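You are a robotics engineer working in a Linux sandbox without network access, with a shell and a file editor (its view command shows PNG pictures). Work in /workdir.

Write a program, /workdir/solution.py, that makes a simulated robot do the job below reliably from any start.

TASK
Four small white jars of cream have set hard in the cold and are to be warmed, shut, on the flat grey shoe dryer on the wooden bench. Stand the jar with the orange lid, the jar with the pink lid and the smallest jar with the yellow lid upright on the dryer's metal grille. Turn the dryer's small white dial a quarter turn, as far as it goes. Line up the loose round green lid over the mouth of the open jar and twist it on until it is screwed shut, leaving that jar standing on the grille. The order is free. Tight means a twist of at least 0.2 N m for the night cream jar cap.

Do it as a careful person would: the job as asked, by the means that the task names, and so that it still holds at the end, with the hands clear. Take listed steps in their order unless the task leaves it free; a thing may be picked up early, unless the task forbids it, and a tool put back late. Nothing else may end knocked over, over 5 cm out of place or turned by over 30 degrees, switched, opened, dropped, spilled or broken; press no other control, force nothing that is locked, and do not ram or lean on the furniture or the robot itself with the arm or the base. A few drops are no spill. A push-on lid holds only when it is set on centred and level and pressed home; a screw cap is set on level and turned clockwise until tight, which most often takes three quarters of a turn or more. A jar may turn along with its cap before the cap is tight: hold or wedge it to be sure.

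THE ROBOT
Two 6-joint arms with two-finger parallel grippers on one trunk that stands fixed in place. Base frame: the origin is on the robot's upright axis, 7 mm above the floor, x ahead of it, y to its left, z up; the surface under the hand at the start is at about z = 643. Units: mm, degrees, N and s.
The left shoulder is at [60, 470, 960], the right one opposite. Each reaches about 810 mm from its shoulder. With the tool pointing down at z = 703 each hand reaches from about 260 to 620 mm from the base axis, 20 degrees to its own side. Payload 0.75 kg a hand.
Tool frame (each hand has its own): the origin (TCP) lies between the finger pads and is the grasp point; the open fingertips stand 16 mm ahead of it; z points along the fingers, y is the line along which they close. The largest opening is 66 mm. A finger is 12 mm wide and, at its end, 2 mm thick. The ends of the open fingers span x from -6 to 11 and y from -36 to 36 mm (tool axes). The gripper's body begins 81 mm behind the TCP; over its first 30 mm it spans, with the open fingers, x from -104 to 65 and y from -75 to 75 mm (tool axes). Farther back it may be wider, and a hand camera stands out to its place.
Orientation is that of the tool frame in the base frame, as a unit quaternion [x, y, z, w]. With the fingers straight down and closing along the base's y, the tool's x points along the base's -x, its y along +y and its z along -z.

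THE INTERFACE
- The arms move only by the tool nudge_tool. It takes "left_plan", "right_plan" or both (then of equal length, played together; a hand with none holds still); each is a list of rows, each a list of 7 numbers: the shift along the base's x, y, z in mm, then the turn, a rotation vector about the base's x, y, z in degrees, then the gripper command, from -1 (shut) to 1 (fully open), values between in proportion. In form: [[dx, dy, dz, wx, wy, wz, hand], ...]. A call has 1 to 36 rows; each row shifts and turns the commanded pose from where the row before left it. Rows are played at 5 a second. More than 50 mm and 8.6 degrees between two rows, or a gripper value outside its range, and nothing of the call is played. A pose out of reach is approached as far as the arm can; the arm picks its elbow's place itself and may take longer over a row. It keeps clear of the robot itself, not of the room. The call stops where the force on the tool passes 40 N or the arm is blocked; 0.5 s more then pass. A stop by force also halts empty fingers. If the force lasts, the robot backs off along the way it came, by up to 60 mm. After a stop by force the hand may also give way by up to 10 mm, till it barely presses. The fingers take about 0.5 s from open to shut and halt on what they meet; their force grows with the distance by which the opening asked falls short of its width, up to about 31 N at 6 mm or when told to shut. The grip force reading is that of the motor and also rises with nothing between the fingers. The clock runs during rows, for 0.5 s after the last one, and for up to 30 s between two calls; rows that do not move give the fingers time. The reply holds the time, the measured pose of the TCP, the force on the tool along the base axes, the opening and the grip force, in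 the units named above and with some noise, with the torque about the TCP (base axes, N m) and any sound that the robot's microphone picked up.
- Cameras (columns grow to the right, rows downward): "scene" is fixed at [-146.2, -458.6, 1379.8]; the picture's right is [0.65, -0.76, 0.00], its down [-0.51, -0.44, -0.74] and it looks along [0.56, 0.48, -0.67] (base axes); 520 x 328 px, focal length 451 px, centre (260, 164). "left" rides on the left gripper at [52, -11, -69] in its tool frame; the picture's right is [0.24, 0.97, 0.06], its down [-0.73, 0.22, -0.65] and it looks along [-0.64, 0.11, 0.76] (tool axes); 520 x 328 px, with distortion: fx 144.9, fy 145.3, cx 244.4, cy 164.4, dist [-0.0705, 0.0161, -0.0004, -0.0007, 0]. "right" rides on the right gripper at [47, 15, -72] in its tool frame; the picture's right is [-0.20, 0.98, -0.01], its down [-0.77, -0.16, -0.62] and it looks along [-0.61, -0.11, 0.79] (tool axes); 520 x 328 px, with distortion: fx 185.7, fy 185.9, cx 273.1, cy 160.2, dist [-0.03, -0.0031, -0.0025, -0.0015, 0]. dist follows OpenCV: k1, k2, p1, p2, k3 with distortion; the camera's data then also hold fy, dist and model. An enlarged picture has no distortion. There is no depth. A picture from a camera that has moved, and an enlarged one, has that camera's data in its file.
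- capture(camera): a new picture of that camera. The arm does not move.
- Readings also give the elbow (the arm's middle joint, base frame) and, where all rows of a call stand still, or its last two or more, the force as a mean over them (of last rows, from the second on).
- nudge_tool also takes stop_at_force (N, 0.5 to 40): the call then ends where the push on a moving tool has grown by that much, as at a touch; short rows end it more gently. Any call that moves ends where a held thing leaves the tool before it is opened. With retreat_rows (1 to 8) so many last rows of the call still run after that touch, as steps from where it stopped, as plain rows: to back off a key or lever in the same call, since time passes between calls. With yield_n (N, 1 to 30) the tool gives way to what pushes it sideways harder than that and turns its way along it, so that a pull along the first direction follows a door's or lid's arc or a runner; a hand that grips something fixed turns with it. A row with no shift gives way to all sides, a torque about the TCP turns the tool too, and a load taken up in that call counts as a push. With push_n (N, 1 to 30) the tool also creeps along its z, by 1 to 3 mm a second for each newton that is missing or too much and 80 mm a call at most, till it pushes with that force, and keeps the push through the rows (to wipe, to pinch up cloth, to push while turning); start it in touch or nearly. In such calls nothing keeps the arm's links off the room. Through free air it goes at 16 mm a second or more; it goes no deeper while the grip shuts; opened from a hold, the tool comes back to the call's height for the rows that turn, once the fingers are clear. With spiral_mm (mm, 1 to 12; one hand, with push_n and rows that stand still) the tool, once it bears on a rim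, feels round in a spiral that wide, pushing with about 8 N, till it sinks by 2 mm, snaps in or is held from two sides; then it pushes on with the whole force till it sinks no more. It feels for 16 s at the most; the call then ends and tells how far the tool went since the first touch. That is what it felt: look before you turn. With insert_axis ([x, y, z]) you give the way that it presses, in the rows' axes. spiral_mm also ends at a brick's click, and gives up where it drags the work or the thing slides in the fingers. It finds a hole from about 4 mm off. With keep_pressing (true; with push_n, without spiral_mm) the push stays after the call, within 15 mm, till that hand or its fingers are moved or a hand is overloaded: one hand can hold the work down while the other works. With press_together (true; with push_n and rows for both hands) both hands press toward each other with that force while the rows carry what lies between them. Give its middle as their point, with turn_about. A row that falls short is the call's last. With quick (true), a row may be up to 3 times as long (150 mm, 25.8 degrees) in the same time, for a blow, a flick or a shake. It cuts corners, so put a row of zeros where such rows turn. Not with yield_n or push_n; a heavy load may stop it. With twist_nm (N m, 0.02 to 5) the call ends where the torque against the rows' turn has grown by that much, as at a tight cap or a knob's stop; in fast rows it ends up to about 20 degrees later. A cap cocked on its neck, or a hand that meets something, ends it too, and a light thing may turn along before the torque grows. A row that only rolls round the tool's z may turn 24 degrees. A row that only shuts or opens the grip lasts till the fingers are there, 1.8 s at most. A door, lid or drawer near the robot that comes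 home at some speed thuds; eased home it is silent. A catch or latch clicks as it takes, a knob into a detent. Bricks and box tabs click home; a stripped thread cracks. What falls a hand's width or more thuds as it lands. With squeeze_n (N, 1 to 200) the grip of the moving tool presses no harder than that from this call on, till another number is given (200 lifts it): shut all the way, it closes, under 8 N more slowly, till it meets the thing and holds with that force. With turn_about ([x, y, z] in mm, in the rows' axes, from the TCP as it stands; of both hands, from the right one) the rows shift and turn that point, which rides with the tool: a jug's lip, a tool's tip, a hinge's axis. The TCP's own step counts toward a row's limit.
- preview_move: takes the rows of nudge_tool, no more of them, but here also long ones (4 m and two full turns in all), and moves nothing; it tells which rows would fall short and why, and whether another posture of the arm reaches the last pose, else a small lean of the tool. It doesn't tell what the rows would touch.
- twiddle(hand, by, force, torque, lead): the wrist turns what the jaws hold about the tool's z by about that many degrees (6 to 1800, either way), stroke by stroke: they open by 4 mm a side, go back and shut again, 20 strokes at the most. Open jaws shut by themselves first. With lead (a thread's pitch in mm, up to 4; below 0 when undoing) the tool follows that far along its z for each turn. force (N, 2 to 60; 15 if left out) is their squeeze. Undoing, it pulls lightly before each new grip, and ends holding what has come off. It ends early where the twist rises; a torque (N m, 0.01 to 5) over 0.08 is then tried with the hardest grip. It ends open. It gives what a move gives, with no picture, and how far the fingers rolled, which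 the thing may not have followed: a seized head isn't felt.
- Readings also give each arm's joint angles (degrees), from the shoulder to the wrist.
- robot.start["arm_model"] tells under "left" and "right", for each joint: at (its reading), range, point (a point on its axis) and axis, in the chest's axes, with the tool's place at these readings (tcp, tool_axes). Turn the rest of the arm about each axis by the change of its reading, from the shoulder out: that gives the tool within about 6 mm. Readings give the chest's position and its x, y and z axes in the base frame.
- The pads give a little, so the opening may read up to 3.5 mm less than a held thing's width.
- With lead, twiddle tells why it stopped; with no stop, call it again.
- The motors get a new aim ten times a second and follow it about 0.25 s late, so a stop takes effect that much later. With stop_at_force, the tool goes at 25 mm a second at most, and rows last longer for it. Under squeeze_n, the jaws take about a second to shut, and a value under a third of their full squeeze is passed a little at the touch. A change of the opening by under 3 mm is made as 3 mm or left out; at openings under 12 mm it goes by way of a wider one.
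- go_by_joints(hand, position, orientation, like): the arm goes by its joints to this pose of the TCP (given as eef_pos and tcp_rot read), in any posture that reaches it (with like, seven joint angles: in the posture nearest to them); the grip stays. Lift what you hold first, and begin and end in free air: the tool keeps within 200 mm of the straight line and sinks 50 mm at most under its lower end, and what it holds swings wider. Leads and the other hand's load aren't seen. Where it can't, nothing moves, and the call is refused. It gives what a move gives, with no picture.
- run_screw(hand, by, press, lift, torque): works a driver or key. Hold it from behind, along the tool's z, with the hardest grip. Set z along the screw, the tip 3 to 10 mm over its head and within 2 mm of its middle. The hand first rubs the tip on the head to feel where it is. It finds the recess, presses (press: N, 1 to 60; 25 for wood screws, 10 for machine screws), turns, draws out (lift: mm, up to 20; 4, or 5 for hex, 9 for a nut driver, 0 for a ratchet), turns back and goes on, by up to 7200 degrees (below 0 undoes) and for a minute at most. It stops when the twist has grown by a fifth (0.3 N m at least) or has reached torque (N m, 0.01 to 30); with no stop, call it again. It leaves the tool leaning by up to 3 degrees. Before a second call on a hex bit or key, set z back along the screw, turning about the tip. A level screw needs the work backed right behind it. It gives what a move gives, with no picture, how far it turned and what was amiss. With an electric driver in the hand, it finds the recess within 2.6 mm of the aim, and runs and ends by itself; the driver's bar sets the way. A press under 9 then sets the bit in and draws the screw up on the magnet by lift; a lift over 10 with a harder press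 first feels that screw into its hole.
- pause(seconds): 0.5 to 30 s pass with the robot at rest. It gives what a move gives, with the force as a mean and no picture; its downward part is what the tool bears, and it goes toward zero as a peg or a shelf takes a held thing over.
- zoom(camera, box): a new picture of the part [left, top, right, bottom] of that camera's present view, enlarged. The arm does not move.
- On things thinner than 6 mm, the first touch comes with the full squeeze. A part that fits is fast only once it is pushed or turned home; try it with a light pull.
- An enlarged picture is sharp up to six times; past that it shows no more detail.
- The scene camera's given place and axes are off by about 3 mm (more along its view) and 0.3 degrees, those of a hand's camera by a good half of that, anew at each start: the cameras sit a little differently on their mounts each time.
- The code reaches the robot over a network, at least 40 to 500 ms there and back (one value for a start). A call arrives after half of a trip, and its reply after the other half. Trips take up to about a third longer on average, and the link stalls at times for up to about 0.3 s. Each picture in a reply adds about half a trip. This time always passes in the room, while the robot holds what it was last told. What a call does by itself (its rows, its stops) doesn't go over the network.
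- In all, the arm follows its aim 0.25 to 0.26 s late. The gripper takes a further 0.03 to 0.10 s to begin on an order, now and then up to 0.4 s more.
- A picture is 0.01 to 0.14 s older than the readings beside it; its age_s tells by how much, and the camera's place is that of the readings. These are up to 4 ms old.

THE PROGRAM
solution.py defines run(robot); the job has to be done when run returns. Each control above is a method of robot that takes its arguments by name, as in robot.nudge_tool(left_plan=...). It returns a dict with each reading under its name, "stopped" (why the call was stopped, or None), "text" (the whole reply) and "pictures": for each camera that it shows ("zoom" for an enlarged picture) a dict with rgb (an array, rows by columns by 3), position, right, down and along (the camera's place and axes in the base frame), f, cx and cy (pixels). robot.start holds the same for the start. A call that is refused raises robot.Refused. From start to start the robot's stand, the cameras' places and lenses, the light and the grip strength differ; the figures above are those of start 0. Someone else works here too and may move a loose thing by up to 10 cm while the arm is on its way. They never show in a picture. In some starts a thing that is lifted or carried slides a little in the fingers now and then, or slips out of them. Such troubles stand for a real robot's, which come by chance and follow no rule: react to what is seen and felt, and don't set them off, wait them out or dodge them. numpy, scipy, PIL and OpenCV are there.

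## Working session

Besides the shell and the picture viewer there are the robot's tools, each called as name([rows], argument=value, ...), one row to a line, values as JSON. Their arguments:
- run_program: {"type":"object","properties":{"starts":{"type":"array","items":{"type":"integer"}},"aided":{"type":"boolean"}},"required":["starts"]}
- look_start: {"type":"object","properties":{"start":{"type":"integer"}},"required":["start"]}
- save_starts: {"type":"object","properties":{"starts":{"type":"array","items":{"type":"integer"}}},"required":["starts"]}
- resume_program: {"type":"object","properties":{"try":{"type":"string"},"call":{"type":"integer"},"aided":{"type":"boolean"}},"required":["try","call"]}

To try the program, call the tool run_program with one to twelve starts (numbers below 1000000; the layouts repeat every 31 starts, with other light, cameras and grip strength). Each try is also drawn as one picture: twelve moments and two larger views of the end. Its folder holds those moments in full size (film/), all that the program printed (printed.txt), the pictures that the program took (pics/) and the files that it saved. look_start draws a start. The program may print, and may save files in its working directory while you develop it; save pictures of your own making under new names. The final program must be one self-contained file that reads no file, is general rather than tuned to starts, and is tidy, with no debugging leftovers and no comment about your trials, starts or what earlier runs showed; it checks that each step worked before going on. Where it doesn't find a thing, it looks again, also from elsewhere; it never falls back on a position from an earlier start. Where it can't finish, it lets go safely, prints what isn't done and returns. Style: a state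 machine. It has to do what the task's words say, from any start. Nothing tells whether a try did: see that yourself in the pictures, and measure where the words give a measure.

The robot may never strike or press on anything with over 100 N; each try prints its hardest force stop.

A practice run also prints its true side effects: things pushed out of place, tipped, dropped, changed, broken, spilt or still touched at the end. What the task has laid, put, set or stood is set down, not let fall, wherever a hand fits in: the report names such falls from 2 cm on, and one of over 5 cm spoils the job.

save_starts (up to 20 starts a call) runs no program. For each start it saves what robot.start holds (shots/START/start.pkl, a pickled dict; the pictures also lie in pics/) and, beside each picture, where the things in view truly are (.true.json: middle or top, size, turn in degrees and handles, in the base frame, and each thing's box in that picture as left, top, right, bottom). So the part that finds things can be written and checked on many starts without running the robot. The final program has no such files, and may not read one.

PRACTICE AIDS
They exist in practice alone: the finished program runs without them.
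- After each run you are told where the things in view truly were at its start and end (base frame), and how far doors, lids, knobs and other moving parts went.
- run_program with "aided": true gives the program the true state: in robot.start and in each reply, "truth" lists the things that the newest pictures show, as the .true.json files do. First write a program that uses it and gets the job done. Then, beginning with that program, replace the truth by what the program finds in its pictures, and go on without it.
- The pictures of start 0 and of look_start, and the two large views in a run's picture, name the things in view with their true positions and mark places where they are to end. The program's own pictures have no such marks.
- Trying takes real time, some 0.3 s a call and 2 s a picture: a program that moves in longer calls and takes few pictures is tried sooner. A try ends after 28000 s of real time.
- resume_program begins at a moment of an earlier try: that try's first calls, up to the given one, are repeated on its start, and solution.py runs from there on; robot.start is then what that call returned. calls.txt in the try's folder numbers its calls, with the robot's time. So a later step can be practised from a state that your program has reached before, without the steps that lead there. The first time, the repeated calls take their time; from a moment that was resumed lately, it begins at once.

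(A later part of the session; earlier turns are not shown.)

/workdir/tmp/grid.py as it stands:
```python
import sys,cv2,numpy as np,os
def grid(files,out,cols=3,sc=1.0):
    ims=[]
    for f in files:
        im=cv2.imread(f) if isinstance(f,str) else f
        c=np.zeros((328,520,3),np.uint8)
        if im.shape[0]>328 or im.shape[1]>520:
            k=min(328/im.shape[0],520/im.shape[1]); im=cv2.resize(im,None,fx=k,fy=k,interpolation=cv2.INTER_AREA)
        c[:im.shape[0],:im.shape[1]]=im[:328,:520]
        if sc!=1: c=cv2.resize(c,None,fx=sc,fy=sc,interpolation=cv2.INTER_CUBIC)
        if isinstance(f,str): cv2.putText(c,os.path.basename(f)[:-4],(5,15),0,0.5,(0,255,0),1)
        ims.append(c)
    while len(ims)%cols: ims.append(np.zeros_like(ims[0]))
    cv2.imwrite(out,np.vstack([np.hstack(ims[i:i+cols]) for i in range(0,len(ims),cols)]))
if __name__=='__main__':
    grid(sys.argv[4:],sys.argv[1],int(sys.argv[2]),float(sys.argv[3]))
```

View /workdir/tmp/g.png

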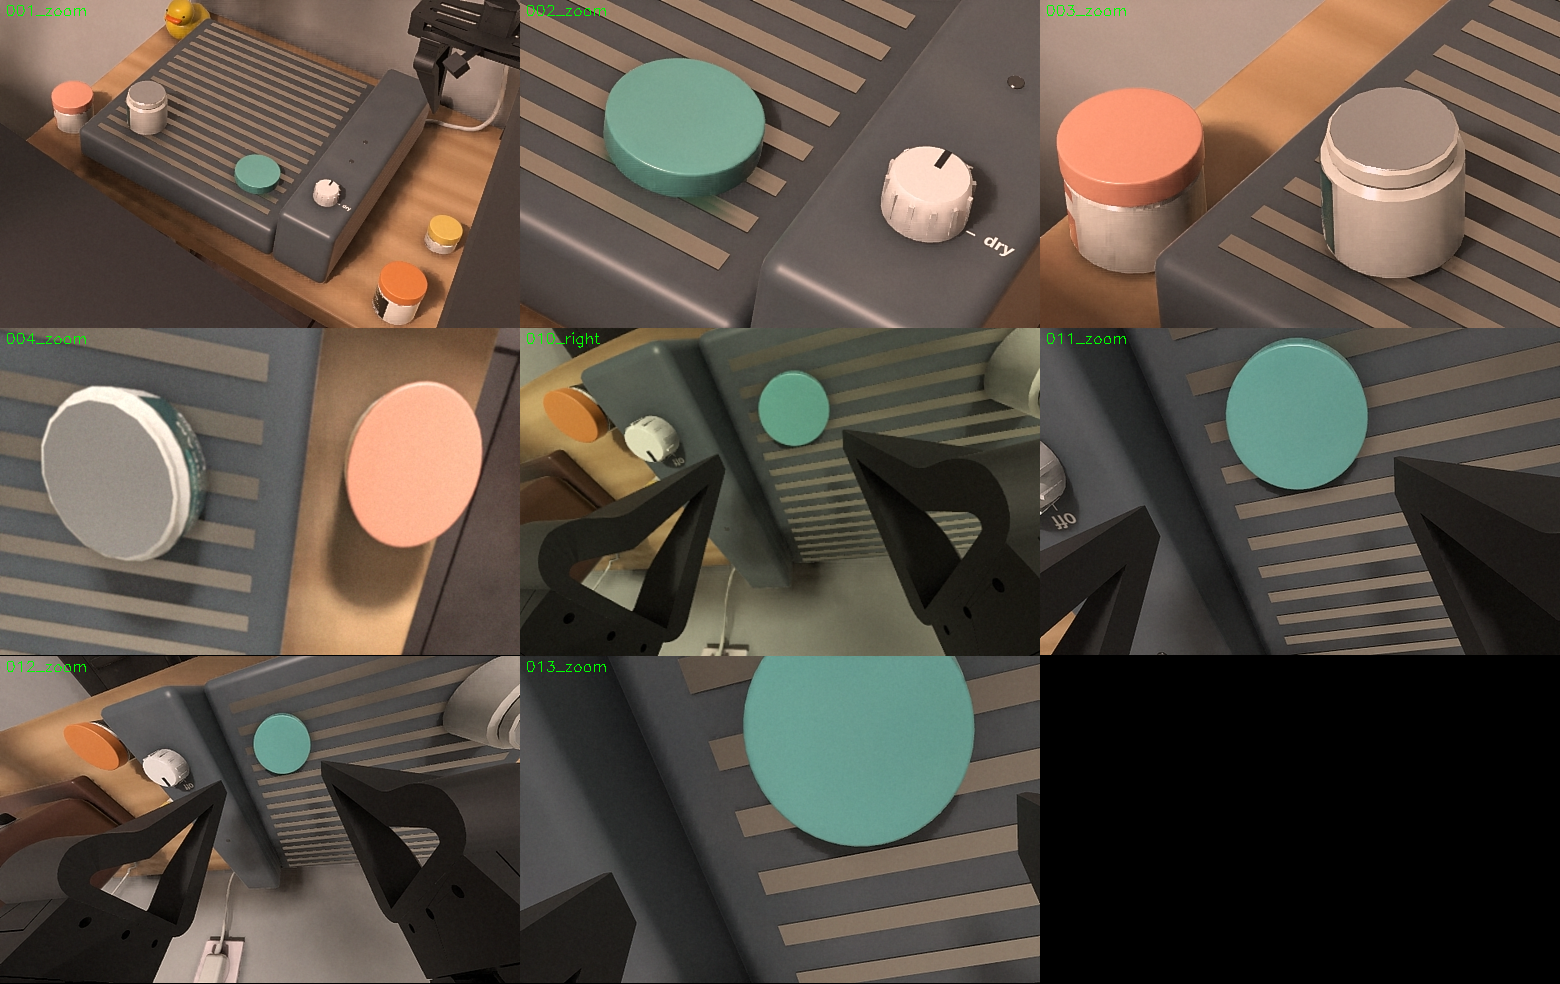

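```bash
cd /workdir; cat > tmp/rect.py <<'E'
import cv2,json,numpy as np
def load(p):
    d=json.load(open(p+'.json')); d['rgb']=cv2.cvtColor(cv2.imread(p+'.png'),cv2.COLOR_BGR2RGB); return d
def rect(d,c,yaw,ur,vr,res,dz=0):
    y=np.radians(yaw); U=np.array([np.cos(y),np.sin(y),0]); V=np.array([-np.sin(y),np.cos(y),0])
    u,v=np.meshgrid(np.arange(*ur,res),np.arange(vr[1],vr[0],-res))
    P=np.array(c)+u[...,None]*U+v[...,None]*V+[0,0,dz]-np.array(d['position'])
    z=P@d['along']; x=P@d['right']/z*d['f']+d['cx']; yy=P@d['down']/z*d['f']+d['cy']
    return cv2.remap(d['rgb'],(x-.5).astype('f4'),(yy-.5).astype('f4'),cv2.INTER_CUBIC)
if __name__=='__main__':
    d=load('runs/004_start0/pics/001_zoom')
    im=rect(d,[492,-51,693],-85,(-200,260),(-200,200),0.4)
    for u in range(-200,260,50):
        cv2.line(im,(int((u+200)/.4),0),(int((u+200)/.4),15),(0,255,0)); cv2.putText(im,str(u),(int((u+200)/.4),30),0,.4,(0,255,0))
    for v in range(-200,200,50):
        cv2.line(im,(0,int((200-v)/.4)),(15,int((200-v)/.4)),(0,255,0)); cv2.putText(im,str(v),(18,int((200-v)/.4)),0,.4,(0,255,0))
    cv2.imwrite('tmp/g.png',im[...,::-1])
E
python3 tmp/rect.py
```

```text
(no output)
```

View /workdir/tmp/g.png

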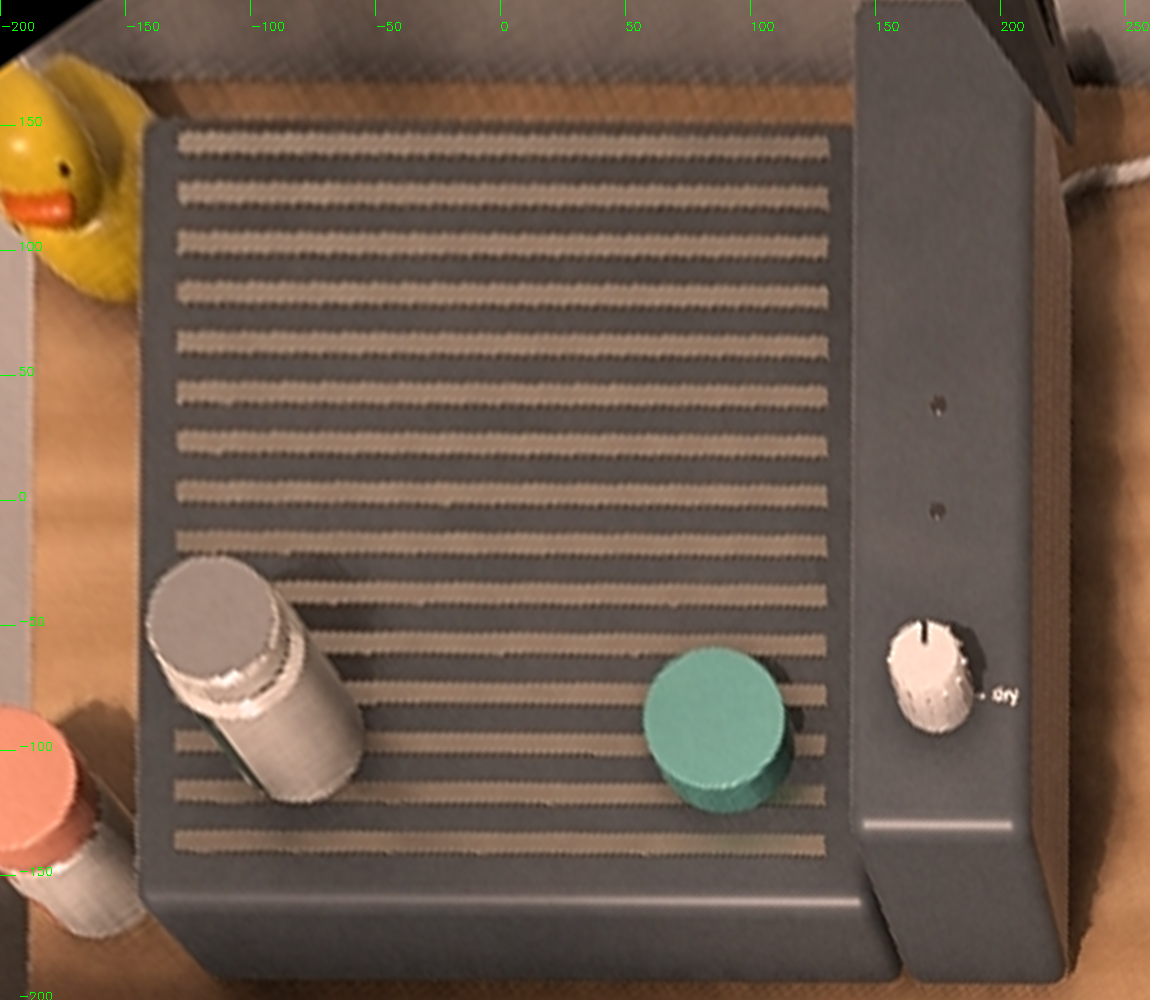

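```bash
cd /workdir; cat > solution.py <<'E'
import numpy as np, pickle
from scipy.spatial.transform import Rotation as Rot
DOWN=np.diag([-1.,1,-1])
def Rz(a): return Rot.from_euler('z',a,degrees=True).as_matrix()
def run(robot):
    last=dict(robot.start); log=[]
    T={t['name']:t for t in robot.start['truth']}
    g=T['shoe dryer grille']; G=np.array(g['top']); RG=Rz(g['yaw'])
    sh={'left':np.array([60,470,960.]),'right':np.array([60,-470,960.])}
    h=min(sh,key=lambda k:np.linalg.norm(sh[k]-G))
    def pose(): return np.array(last[h+'_eef_pos']),Rot.from_quat(last[h+'_tcp_rot']).as_matrix()
    def nud(rows,**k):
        r=robot.nudge_tool(**{h+'_plan':[list(map(float,x)) for x in rows]},**k); last.update(r); return r
    def go(p,R):
        p0,R0=pose(); w=Rot.from_matrix(R@R0.T).as_rotvec(degrees=True); d=p-p0
        n=int(max(np.linalg.norm(d)/35,np.linalg.norm(w)/8))+1
        nud([[*(d/n),*(w/n),1]]*n+[[0]*6+[1]]*2)
        p1,R1=pose(); print('go',p.round(1),'err',(p1-p).round(1),Rot.from_matrix(R1@R.T).as_rotvec(degrees=True).round(2),last[h+'_force'],last[h+'_moment'],last['stopped'])
    log.append(dict(start=robot.start,h=h))
    log.append(dict(scene=robot.zoom(camera='scene',box=[0,0,520,328])['pictures']['zoom']))
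    rng=np.random.default_rng(1)
    for i in range(14):
        while 1:
            p=G+RG@[rng.uniform(-110,130),rng.uniform(-130,40),rng.uniform(100,170)]
            if np.linalg.norm((p-sh[h])[:2])<570: break
        az=np.degrees(np.arctan2(*(p-sh[h])[1::-1]))
        R=Rz(az+rng.uniform(-80,80))@DOWN
        go(p,R)
        c=robot.capture(camera=h)['pictures'][h]
        z=robot.zoom(camera=h,box=[60,0,460,250])['pictures']['zoom']
        log.append(dict(read={k:v for k,v in last.items() if k not in('pictures','truth')},cap=c,zoom=z))
    for d in [[0,0,0]]*2+[[1,0,0]]*4+[[-1,0,0]]*4+[[0,3,0]]*3+[[0,-3,0]]*3+[[0,0,2]]*3+[[0,0,-2]]*3:
        p0,_=pose(); nud([[*d,0,0,0,1],[0]*6+[1]]); print(d,(pose()[0]-p0).round(1),last[h+'_force'])
    pickle.dump(log,open('log.pkl','wb'))
E
```

```text
(no output)
```

run_program(starts=[0,5,8], aided=true)

```text
start 0: the program ran to its end; ended at 88 s after 65 calls; force stops 0; side effects: none; picture: runs/005_start0/film.png
truly, at the start (base frame, mm): chest rub jar middle [382.0, -360.0, 668.0], turned -165.0 degrees; shoe dryer grille top [492.0, -51.0, 693.0], turned -85.0 degrees; lip balm jar middle [501.0, -360.0, 657.0], turned -158.0 degrees; face cream jar middle [363.0, 136.0, 667.0], turned -175.0 degrees; shoe dryer dial middle [398.0, -245.0, 742.0], turned to 0.0 degrees (shut 0.0, open 90.0); night cream jar middle [390.0, 20.0, 720.0], turned -175.0 degrees; face cream jar cap middle [363.0, 136.0, 689.0], turned -175.0 degrees; chest rub jar cap middle [382.0, -360.0, 691.0], turned -165.0 degrees; lip balm jar cap middle [501.0, -360.0, 669.0], turned -158.0 degrees; shoe polisher switch middle [441.0, -527.0, 733.0], slid to -0.0 (shut 0.0, open 12.0); shoe dryer plug middle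 [738.0, -311.0, 843.0], turned -85.0 degrees; shoe polisher middle [526.0, -620.0, 743.0], turned -85.0 degrees; night cream jar cap middle [405.0, -149.0, 699.0], turned -175.0 degrees; shoe dryer cord middle [712.0, -298.0, 699.0]; shoe dryer middle [495.0, -86.0, 688.0], turned -85.0 degrees; rubber duck middle [629.0, 146.0, 680.0], turned -175.0 degrees
truly, at the end (base frame, mm): chest rub jar middle [382.0, -360.0, 668.0], turned -165.0 degrees; shoe dryer grille top [492.0, -51.0, 693.0], turned -85.0 degrees; lip balm jar middle [501.0, -360.0, 657.0], turned -158.0 degrees; face cream jar middle [363.0, 136.0, 667.0], turned -175.0 degrees; shoe dryer dial middle [398.0, -245.0, 742.0], turned to 0.0 degrees (shut 0.0, open 90.0); night cream jar middle [390.0, 20.0, 720.0], turned -175.0 degrees; night cream jar cap middle [405.0, -149.0, 699.0], turned -175.0 degrees; shoe dryer middle [495.0, -86.0, 688.0], turned -85.0 degrees; face cream jar cap middle [363.0, 136.0, 689.0], turned -175.0 degrees; chest rub jar cap middle [382.0, -360.0, 691.0], turned -165.0 degrees; lip balm jar cap middle [501.0, -360.0, 669.0], turned -158.0 degrees; rubber duck middle [629.0, 146.0, 680.0], turned -175.0 degrees; shoe dryer plug middle [738.0, -311.0, 843.0], turned -85.0 degrees; shoe dryer cord middle [712.0, -298.0, 699.0]
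truly, parts that move: shoe dryer dial turns from 0 (shut) to 90 (open) degrees: 0 at the start, 0 to 0 on the way, 0 at the end; shoe polisher switch slides from 0 (shut) to 12 (open) mm: -0 at the start, -0 to -0 on the way, -0 at the end
 err [-0.5 -2.3  1.3] [ 0.55  1.22 -0.21] [-9.7, -8.5, 2.6] [-0.01, -0.09, -0.01] None
go [ 459.8 -124.9  816.1] err [ 0.3 -1.5 -1.3] [ 0.08 -0.08  0.14] [-15.3, -14.7, 1.6] [0.23, -0.18, -0.02] None
go [395.8 -46.1 811.4] err [ 23.5 -21.4  -1.9] [-1.13 -0.18 -4.75] [-8.2, -30.8, 1.9] [1.82, 0.45, -0.63] None
go [ 495.8 -171.9  830.9] err [-25.7  24.  -14.4] [-2.17  0.48  4.99] [17.8, 14.6, -4.4] [-0.07, 0.26, 0.0] None
go [441.8 -72.3 797.4] err [ 4.3 -4.  17.3] [ 1.6   1.51 -0.89] [-17.0, -17.8, 1.3] [0.17, -0.32, -0.02] None
go [ 471.2 -147.8  811.2] err [ -4.3   1.5 -16.1] [-0.69  1.93  0.54] [19.3, 16.1, -5.1] [-0.12, 0.32, -0.09] None
go [450.1 -67.  845.7] err [ 4.1  1.7 14.8] [-3.37 -0.38  0.06] [-21.0, -22.7, -1.8] [0.32, -0.12, 0.02] None
go [ 485.8 -138.6  848.1] err [ -4.5   0.2 -17.8] [-1.37  1.29 -0.03] [20.3, 16.7, -2.8] [-0.3, 0.18, -0.02] None
go [ 402.1 -141.7  798.7] err [ 2.8 -1.7  5.8] [-0.83  4.56 -0.59] [15.5, 13.1, -4.2] [-0.21, 0.25, -0.02] None
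go [ 519.4 -145.7  826. ] err [-0.8  4.2 12.8] [-2.87 -0.55  1.16] [-19.0, -12.6, 0.3] [0.04, -0.05, 0.02] None
go [ 418.1 -148.3  808.1] err [ -0.3  -4.8 -11.8] [-0.45  2.02 -0.88] [10.2, 7.5, -6.8] [0.14, -0.14, -0.09] None
go [369.4 -93.3 840.1] err [-0.6 -3.7 -4.1] [ 0.03  2.26 -0.07] [-1.2, -1.7, -8.7] [0.32, -0.15, -0.05] None
go [ 520.2 -137.3  839.2] err [ 1.9  7.7 16.5] [-3.45 -0.08  1.18] [-11.4, -7.7, -0.9] [0.05, 0.07, 0.04] None
go [ 404.8 -133.4  851.2] err [  0.9  -1.5 -12.7] [-1.82  0.77 -0.58] [15.8, 14.3, -4.2] [-0.2, 0.27, 0.0] None
[0, 0, 0] [0. 0. 0.] [15.8, 13.7, -3.1]
[0, 0, 0] [0. 0. 0.] [15.7, 14.5, -3.9]
[1, 0, 0] [ 0.  -0.1 -0.1] [13.0, 12.7, -3.1]
[1, 0, 0] [0. 0. 0.] [12.9, 13.3, -3.7]
[1, 0, 0] [0. 0. 0.] [5.7, 6.3, -5.3]
[1, 0, 0] [ 0.5 -0.2  0.1] [-0.1, 0.5, -5.0]
[-1, 0, 0] [0. 0. 0.] [5.6, 5.6, -4.5]
[-1, 0, 0] [0.  0.  0.1] [11.5, 11.8, -5.2]
[-1, 0, 0] [0. 0. 0.] [11.2, 12.4, -3.6]
[-1, 0, 0] [-0.2 -0.5  0.6] [15.4, 13.2, -4.1]
[0, 3, 0] [-1.1  0.8  0.3] [2.4, 1.3, -4.7]
[0, 3, 0] [-1.   2.4  1.2] [-4.5, -4.9, -6.5]
[0, 3, 0] [-0.2  3.3  2.4] [-7.3, -7.1, -5.1]
[0, -3, 0] [0.1 0.  0. ] [3.0, 3.3, -2.8]
[0, -3, 0] [ 1.5 -1.6  0.1] [12.6, 11.9, -1.1]
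[0, -3, 0] [-1.3 -3.5 -3.9] [14.8, 15.1, -3.1]
[0, 0, 2] [ 0.9 -0.3  1.1] [12.4, 12.9, -4.6]
[0, 0, 2] [-0.5 -0.4  1.6] [9.5, 10.4, -6.0]
[0, 0, 2] [ 0.  -0.2  2.3] [9.2, 11.2, -6.4]
[0, 0, -2] [0. 0. 0.] [7.2, 8.3, -5.2]
[0, 0, -2] [0.7 0.7 0.1] [9.7, 11.1, -1.5]
[0, 0, -2] [ 0.3  0.3 -0.8] [11.6, 12.0, -1.2]

start 5: the program ran to its end; ended at 63 s after 65 calls; force stops 0; side effects: none; picture: runs/005_start5/film.png
truly, at the start (base frame, mm): chest rub jar middle [632.0, 297.0, 684.0], turned -129.0 degrees; shoe dryer grille top [511.0, 604.0, 708.0], turned -47.0 degrees; lip balm jar middle [701.0, 376.0, 673.0], turned -134.0 degrees; face cream jar middle [304.0, 670.0, 683.0], turned -146.0 degrees; shoe dryer dial middle [558.0, 394.0, 757.0], turned to 0.0 degrees (shut 0.0, open 90.0); night cream jar middle [387.0, 597.0, 735.0], turned -137.0 degrees; night cream jar cap middle [504.0, 474.0, 714.0], turned -137.0 degrees; shoe dryer middle [535.0, 579.0, 703.0], turned -47.0 degrees; face cream jar cap middle [304.0, 670.0, 705.0], turned -146.0 degrees; chest rub jar cap middle [632.0, 297.0, 707.0], turned -129.0 degrees; lip balm jar cap middle [701.0, 376.0, 685.0], turned -134.0 degrees
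truly, at the end (base frame, mm): chest rub jar middle [632.0, 297.0, 684.0], turned -129.0 degrees; shoe dryer grille top [511.0, 604.0, 708.0], turned -47.0 degrees; lip balm jar middle [701.0, 376.0, 673.0], turned -134.0 degrees; face cream jar middle [304.0, 670.0, 683.0], turned -146.0 degrees; shoe dryer dial middle [558.0, 394.0, 757.0], turned to 0.0 degrees (shut 0.0, open 90.0); night cream jar middle [387.0, 597.0, 735.0], turned -137.0 degrees; shoe dryer middle [535.0, 579.0, 703.0], turned -47.0 degrees; face cream jar cap middle [304.0, 670.0, 705.0], turned -146.0 degrees; night cream jar cap middle [504.0, 474.0, 714.0], turned -137.0 degrees; rubber duck middle [514.0, 857.0, 696.0], turned -159.0 degrees; lip balm jar cap middle [701.0, 376.0, 685.0], turned -134.0 degrees; shoe dryer cord middle [837.0, 548.0, 714.0]; shoe dryer plug middle [866.0, 554.0, 858.0], turned -47.0 degrees; chest rub jar cap middle [632.0, 297.0, 707.0], turned -129.0 degrees
truly, parts that move: shoe dryer dial turns from 0 (shut) to 90 (open) degrees: 0 at the start, 0 to 0 on the way, 0 at the end; shoe polisher switch slides from 0 (shut) to 12 (open) mm: -0 at the start, -0 to -0 on the way, -0 at the end
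go [542.9 616.1 818.1] err [-4.8 -1.6 -2.7] [ 0.66  0.8  -0.57] [-18.6, -5.7, 1.1] [0.02, -0.42, 0.02] None
go [444.6 590.1 865.9] err [ 4.2 -0.1 -7. ] [-1.3   1.69  0.62] [16.0, 3.6, -4.2] [0.05, 0.18, -0.01] None
go [434.3 502.5 860.7] err [-1.3  2.6  2. ] [ 0.35 -0.08 -0.29] [15.6, 0.8, -3.1] [0.02, 0.44, -0.04] None
go [492.9 629.3 829.2] err [-0.4 -3.   4.9] [-0.01 -0.92  0.09] [-11.7, -5.0, 2.1] [0.07, 0.08, -0.07] None
go [413.  619.  822.2] err [-1.6 -2.6 -7.1] [-0.77  1.14  0.44] [14.4, 5.1, -4.7] [-0.16, 0.43, 0.02] None
go [498.6 496.6 842. ] err [0.5 4.1 8.2] [ 1.95  1.95 -0.45] [-12.6, -0.8, 2.2] [-0.04, 0.28, -0.01] None
go [588.4 511.  845.9] err [ 2.  -2.5 -2.4] [-1.02  1.47  0.26] [-24.0, -2.6, -0.6] [0.05, -0.46, 0.07] None
go [487.8 680.  844.1] err [ -0.8  -0.3 -14.9] [-1.29  1.25 -0.22] [18.0, 8.4, -4.2] [-0.21, 0.38, -0.01] None
go [539.5 576.4 850.9] err [ 1.8  1.6 16.4] [ 1.67  3.02 -0.4 ] [-20.3, -3.4, -1.3] [0.12, -0.43, -0.05] None
go [413.1 650.1 840.2] err [ 0.7 -3.1 -8. ] [-1.76  2.42  0.4 ] [11.8, 7.2, -4.6] [-0.1, 0.26, 0.05] None
go [551.9 582.1 849.5] err [-1.6  5.   5.9] [ 1.1  -0.84  0.01] [-18.4, -4.2, -0.4] [-0.04, -0.35, -0.01] None
go [541.7 507.4 843.8] err [ -1.8  -1.5 -10.2] [ 0.76  2.67 -0.26] [20.4, 1.6, -3.0] [0.06, 0.49, -0.11] None
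go [467.  664.9 855.8] err [ 0.2 -3.   1.8] [ 0.35  0.11 -0.07] [17.7, 8.5, -1.6] [-0.15, 0.49, -0.07] None
go [472.  655.2 821.4] err [ 0.3  2.3 13.2] [-2.75  0.83  0.91] [-13.6, -5.6, 1.6] [-0.01, -0.23, 0.13] None
[0, 0, 0] [0. 0. 0.] [-13.9, -5.8, 1.4]
[0, 0, 0] [0. 0. 0.] [-12.7, -4.7, 1.4]
[1, 0, 0] [ 0.1 -0.5 -0.8] [-15.1, -7.1, 1.2]
[1, 0, 0] [ 1.3  0.1 -0.4] [-15.0, -6.8, 1.4]
[1, 0, 0] [1.7 0.3 0.4] [-16.2, -7.7, 1.0]
[1, 0, 0] [ 1.7  0.3 -0.7] [-15.9, -7.1, -0.4]
[-1, 0, 0] [ 0.1 -0.1  0. ] [-4.5, -0.2, 1.9]
[-1, 0, 0] [0. 0. 0.] [3.3, 2.5, 2.8]
[-1, 0, 0] [0. 0. 0.] [3.1, 1.5, 2.0]
[-1, 0, 0] [-1.2 -0.5 -1.3] [7.2, 4.0, 3.9]
[0, 3, 0] [-0.6  1.6  0.2] [3.7, -0.1, 2.7]
[0, 3, 0] [-1.2  2.3  0. ] [-8.6, -4.3, 1.0]
[0, 3, 0] [-0.6  3.7  0.4] [-14.6, -8.3, -0.3]
[0, -3, 0] [ 0.3 -0.5 -0.1] [-3.8, -1.5, 1.5]
[0, -3, 0] [ 0.9 -2.6 -0.1] [6.9, 4.1, 2.4]
[0, -3, 0] [-0.7 -3.4 -1.6] [8.1, 5.0, 1.8]
[0, 0, 2] [-0.6 -0.4 -0.6] [10.5, 5.7, 0.3]
[0, 0, 2] [ 0.1 -0.5  0. ] [6.0, 2.8, -3.0]
[0, 0, 2] [-1.1 -1.1 -0.1] [-0.3, -0.2, -4.5]
[0, 0, -2] [0. 0. 0.] [4.9, 2.5, -1.5]
[0, 0, -2] [ 0.4 -0.1  0. ] [5.6, 4.5, 0.4]
[0, 0, -2] [1.1 0.6 0. ] [7.4, 3.4, 2.6]

start 8: the program ran to its end; ended at 60 s after 65 calls; force stops 0; side effects: none; picture: runs/005_start8/film.png
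truly, at the start (base frame, mm): chest rub jar middle [319.0, -598.0, 682.0], turned 137.0 degrees; shoe dryer grille top [615.0, -439.0, 707.0], turned -130.0 degrees; lip balm jar middle [405.0, -664.0, 671.0], turned 156.0 degrees; face cream jar middle [656.0, -218.0, 681.0], turned 138.0 degrees; shoe dryer dial middle [412.0, -511.0, 756.0], turned to 0.0 degrees (shut 0.0, open 90.0); night cream jar middle [593.0, -317.0, 734.0], turned 140.0 degrees; night cream jar cap middle [484.0, -447.0, 713.0], turned 140.0 degrees; chest rub jar cap middle [319.0, -598.0, 705.0], turned 137.0 degrees; lip balm jar cap middle [405.0, -664.0, 683.0], turned 156.0 degrees; shoe dryer middle [592.0, -466.0, 702.0], turned -130.0 degrees; shoe polisher switch middle [244.0, -742.0, 747.0], slid to -0.0 (shut 0.0, open 12.0)
truly, at the end (base frame, mm): shoe dryer grille top [615.0, -439.0, 707.0], turned -130.0 degrees; lip balm jar middle [405.0, -664.0, 671.0], turned 156.0 degrees; face cream jar middle [656.0, -218.0, 681.0], turned 138.0 degrees; shoe dryer dial middle [412.0, -511.0, 756.0], turned to 0.0 degrees (shut 0.0, open 90.0); night cream jar middle [593.0, -317.0, 734.0], turned 140.0 degrees; night cream jar cap middle [484.0, -447.0, 713.0], turned 140.0 degrees; shoe dryer middle [592.0, -466.0, 702.0], turned -130.0 degrees; chest rub jar cap middle [319.0, -598.0, 705.0], turned 137.0 degrees; face cream jar cap middle [656.0, -218.0, 703.0], turned 138.0 degrees; shoe dryer cord middle [599.0, -769.0, 713.0]; shoe dryer plug middle [608.0, -797.0, 857.0], turned -130.0 degrees; rubber duck middle [842.0, -384.0, 694.0], turned 127.0 degrees; shoe polisher middle [239.0, -868.0, 757.0], turned -130.0 degrees
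truly, parts that move: shoe dryer dial turns from 0 (shut) to 90 (open) degrees: 0 at the start, 0 to 0 on the way, 0 at the end; shoe polisher switch slides from 0 (shut) to 12 (open) mm: -0 at the start, -0 to -0 on the way, -0 at the end
79.7  836.6] err [-3.4  0.2 -2.7] [0.58 0.66 0.22] [-12.5, 0.6, 2.7] [-0.08, 0.39, 0.04] None
go [ 594.6 -406.5  808.9] err [-1.1 -1.5 -0.2] [ 0.01  0.26 -0.21] [-8.1, -2.1, 2.0] [-0.05, 0.17, 0.01] None
go [ 546.  -406.1  862.2] err [  1.5   0.9 -17.1] [-1.3   2.15 -0.01] [19.3, 1.2, -4.7] [0.17, -0.33, -0.01] None
go [ 533.6 -369.2  835.2] err [-1.1 -0.9  1.8] [-0.91  0.17  0.27] [19.6, 2.6, -3.1] [-0.16, 0.33, 0.07] None
go [ 544.8 -463.6  826.4] err [0.1 1.7 7.6] [-0.57 -0.61 -0.06] [-9.6, 0.0, -3.1] [-0.13, -0.1, 0.1] None
go [ 503.7 -505.9  815.1] err [-1.   1.5 -5.5] [ 2.14  2.13 -0.19] [17.7, -0.3, -5.8] [0.01, 0.39, 0.01] None
go [ 546.1 -481.   871.2] err [ 2.5 -3.1 13.2] [-2.49  0.9   0.07] [-18.1, -0.2, -1.7] [0.06, -0.37, -0.01] None
go [ 564.4 -418.5  811.4] err [-2.  -1.  -0.3] [ 0.66  1.11 -0.2 ] [-17.8, -3.7, 2.6] [-0.13, -0.12, 0.04] None
go [ 531.8 -492.7  825.2] err [ -0.8   3.2 -14.9] [0.79 1.78 0.33] [19.6, 0.2, -4.8] [-0.07, 0.34, 0.03] None
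go [ 574.1 -420.7  859.7] err [ 2.9 -3.1 13.3] [-2.86  1.99  0.03] [-21.2, -2.2, -1.2] [-0.08, -0.36, 0.1] None
go [ 548.7 -496.5  862.1] err [ -0.7   1.3 -14.4] [ 0.55  1.64 -0.37] [19.9, -0.4, -2.4] [-0.12, 0.38, 0.0] None
go [ 487.3 -439.6  812.7] err [-1.6 -0.9  5.8] [ 2.6   3.26 -0.08] [16.7, 0.2, -4.6] [-0.08, 0.39, 0.08] None
go [ 567.4 -525.3  840. ] err [ 2.9  4.7 10. ] [-2.4   1.42  1.01] [-19.7, 1.5, -0.2] [0.05, -0.38, -0.03] None
go [ 493.9 -455.6  822.1] err [ -2.5  -4.2 -10.2] [ 0.49  2.1  -1.13] [16.3, -0.7, -5.9] [-0.09, 0.36, 0.03] None
[0, 0, 0] [0. 0. 0.] [16.2, -1.4, -5.7]
[0, 0, 0] [0. 0. 0.] [16.4, 0.2, -5.6]
[1, 0, 0] [-0.1  0.   0. ] [9.7, -0.9, -5.9]
[1, 0, 0] [0. 0. 0.] [-0.9, -1.0, -5.9]
[1, 0, 0] [ 1.4 -0.2  1.1] [-3.7, 1.0, -7.3]
[1, 0, 0] [0. 0. 0.] [-4.8, -1.1, -6.6]
[-1, 0, 0] [0. 0. 0.] [-5.0, -0.2, -7.0]
[-1, 0, 0] [0.  0.1 0. ] [5.3, -0.3, -5.7]
[-1, 0, 0] [ 0.  -0.1  0. ] [11.2, 0.0, -4.4]
[-1, 0, 0] [-1.4  0.2 -0.5] [16.5, 0.1, -5.3]
[0, 3, 0] [ 0.   3.  -0.4] [14.8, 0.1, -4.8]
[0, 3, 0] [-0.3  2.8  0.1] [13.8, -1.9, -5.7]
[0, 3, 0] [0.2 2.4 0.1] [9.8, -0.3, -6.8]
[0, -3, 0] [0.1 0.  0.4] [15.1, 1.7, -5.4]
[0, -3, 0] [-0.3 -3.4  0. ] [15.1, 2.6, -5.5]
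[0, -3, 0] [ 0.3 -2.4 -0.3] [9.2, 1.5, -5.1]
[0, 0, 2] [ 0.1 -0.4  0.4] [9.8, 0.8, -6.9]
[0, 0, 2] [-0.2 -0.4  2.6] [11.4, 0.8, -7.1]
[0, 0, 2] [-0.6  0.   1.3] [5.9, 0.7, -7.1]
[0, 0, -2] [0.  0.  0.1] [14.0, 0.2, -4.9]
[0, 0, -2] [ 0.8  0.  -0.1] [14.8, 1.1, -3.7]
[0, 0, -2] [ 0.2 -0.2 -0.2] [13.8, 0.7, -3.5]
```

```bash
cd /workdir; python3 tmp/grid.py tmp/g.png 3 1 $(ls runs/005_start0/pics/*_right.png | sed -n '2,4p') $(ls runs/005_start5/pics/*_left.png | sed -n '2,4p') $(ls runs/005_start8/pics/*_right.png | sed -n '2,4p') $(ls runs/005_start8/pics/*_zoom.png | sed -n '2,4p'); python3 -c "
import pickle,numpy as np
for s in range(0,40,3):
    d=pickle.load(open(f'shots/{s}/start.pkl','rb'))
    from scipy.spatial.transform import Rotation as Rot
    for h in ['left','right']:
        p=d['pictures'][h]; R=Rot.from_quat(d[h+'_tcp_rot']).as_matrix()
        print(s,h,(R.T@(p['position']-d[h+'_eef_pos'])).round(0),(R.T@p['along']).round(2),(R.T@p['right']).round(2),p['f'],p['cx'],p['cy'],p.get('dist'),p.get('model'),p['rgb'].shape)
"
```

```text
0 left [ 53. -10. -69.] [-0.64  0.11  0.76] [0.24 0.97 0.06] 144.9 244.4 164.4 [-0.0705  0.0161 -0.0004 -0.0007  0.    ] radial (328, 520, 3)
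0 right [ 46.  15. -72.] [-0.61 -0.11  0.79] [-0.2   0.98 -0.01] 185.7 273.1 160.2 [-0.03   -0.0031 -0.0025 -0.0015  0.    ] radial (328, 520, 3)
3 left [ 51.  -9. -69.] [-0.57  0.15  0.81] [0.27 0.96 0.01] 165.7 250.4 162.6 [-0.0702  0.0074  0.0001 -0.0015  0.    ] radial (328, 520, 3)
3 right [ 49.  14. -72.] [-0.57 -0.22  0.79] [-0.26  0.96  0.08] 160.6 272.6 167.6 [-0.0866  0.0253  0.0005 -0.0019  0.    ] radial (328, 520, 3)
6 left [ 52.  -9. -71.] [-0.61  0.2   0.77] [ 0.22  0.97 -0.07] 164.0 254.7 164.0 [-0.0418  0.0252 -0.0003 -0.0006  0.    ] radial (328, 520, 3)
6 right [ 49.  17. -71.] [-0.52 -0.13  0.84] [-0.19  0.98  0.04] 157.1 263.4 161.8 [-0.0765  0.025   0.0012  0.0005  0.    ] radial (328, 520, 3)
9 left [ 48.  -8. -73.] [-0.52  0.19  0.83] [ 0.33  0.94 -0.  ] 148.6 259.9 162.1 [-0.0545  0.0123 -0.0014 -0.0006  0.    ] radial (328, 520, 3)
9 right [ 48.  19. -69.] [-0.6  -0.21  0.77] [-0.36  0.93 -0.02] 153.4 256.1 163.5 [-0.0937  0.0237 -0.0004  0.0011  0.    ] radial (328, 520, 3)
12 left [ 46. -16. -71.] [-0.51  0.16  0.85] [ 0.29  0.96 -0.01] 162.3 262.0 157.1 [-0.0357  0.0233  0.0004 -0.0003  0.    ] radial (328, 520, 3)
12 right [ 48.  10. -71.] [-0.63 -0.16  0.76] [-0.19  0.98  0.05] 169.2 253.4 172.8 [-0.0841  0.0307 -0.0009 -0.0003  0.    ] radial (328, 520, 3)
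15 left [ 49. -10. -72.] [-0.57  0.11  0.82] [ 0.18  0.98 -0.01] 169.4 263.3 162.7 [-0.0771  0.0158  0.0014  0.      0.    ] radial (328, 520, 3)
15 right [ 51.  16. -71.] [-0.55 -0.11  0.83] [-0.29  0.96 -0.07] 152.6 267.0 161.6 [-0.081   0.0219  0.0015  0.0016  0.    ] radial (328, 520, 3)
18 left [ 50. -10. -70.] [-0.56  0.21  0.8 ] [ 0.3   0.95 -0.04] 152.4 255.7 164.2 [-0.0382  0.0185 -0.0001  0.0019  0.    ] radial (328, 520, 3)
18 right [ 49.  16. -69.] [-0.62 -0.14  0.77] [-0.28  0.96 -0.05] 155.1 267.0 160.1 [-0.0694  0.0091 -0.0011 -0.0007  0.    ] radial (328, 520, 3)
21 left [ 50. -16. -73.] [-0.64  0.16  0.75] [ 0.18  0.98 -0.06] 168.9 262.6 160.3 [-0.0872  0.019   0.0016  0.0011  0.    ] radial (328, 520, 3)
21 right [ 52.   8. -75.] [-0.53 -0.1   0.84] [-0.27  0.96 -0.06] 148.0 258.6 167.3 [-0.033   0.0072  0.0001  0.0011  0.    ] radial (328, 520, 3)
24 left [ 49. -12. -73.] [-0.64  0.17  0.75] [0.32 0.95 0.06] 160.2 248.1 154.2 [-0.0226  0.0072  0.0002 -0.0007  0.    ] radial (328, 520, 3)
24 right [ 50.  14. -74.] [-0.55 -0.08  0.83] [-0.24  0.97 -0.07] 159.7 258.6 159.9 [-0.0215  0.0136 -0.0007  0.0026  0.    ] radial (328, 520, 3)
27 left [ 57. -11. -75.] [-0.59  0.2   0.78] [ 0.3   0.95 -0.01] 157.1 251.0 158.3 [-0.0511  0.0211  0.0006 -0.0004  0.    ] radial (328, 520, 3)
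27 right [ 46.   7. -71.] [-0.61 -0.09  0.79] [-0.19  0.98 -0.03] 159.1 257.5 167.6 [-0.0595  0.0112  0.0004 -0.0003  0.    ] radial (328, 520, 3)
30 left [ 56. -10. -74.] [-0.64  0.12  0.76] [0.26 0.96 0.06] 178.2 259.5 171.0 [-0.0707  0.0084  0.0003  0.0012  0.    ] radial (328, 520, 3)
30 right [ 52.  15. -70.] [-0.5  -0.17  0.85] [-0.2   0.98  0.07] 166.6 260.3 172.8 [-0.0605  0.0291  0.0019 -0.0006  0.    ] radial (328, 520, 3)
33 left [ 51. -18. -70.] [-0.53  0.16  0.83] [ 0.19  0.98 -0.07] 159.8 270.9 160.7 [-0.03    0.0151  0.0003  0.0011  0.    ] radial (328, 520, 3)
33 right [ 50.  13. -71.] [-0.55 -0.17  0.82] [-0.31  0.95 -0.01] 194.0 252.1 171.2 [-0.0516  0.0003  0.0007 -0.0001  0.    ] radial (328, 520, 3)
36 left [ 56. -10. -71.] [-0.64  0.11  0.76] [0.19 0.98 0.02] 154.1 261.7 162.8 [-0.0379  0.0206  0.0004 -0.0009  0.    ] radial (328, 520, 3)
36 right [ 45.  10. -70.] [-0.55 -0.15  0.82] [-0.19  0.98  0.05] 158.6 275.6 162.3 [-0.0452  0.0207  0.0004  0.0016  0.    ] radial (328, 520, 3)
39 left [ 52. -12. -74.] [-0.59  0.11  0.8 ] [0.25 0.97 0.05] 190.9 264.0 157.6 [-0.0242 -0.0057  0.0011 -0.0005  0.    ] radial (328, 520, 3)
39 right [ 50.  12. -72.] [-0.6  -0.11  0.8 ] [-0.21  0.98 -0.02] 194.6 268.8 165.3 [-0.093   0.0101  0.0005 -0.0012  0.    ] radial (328, 520, 3)
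```

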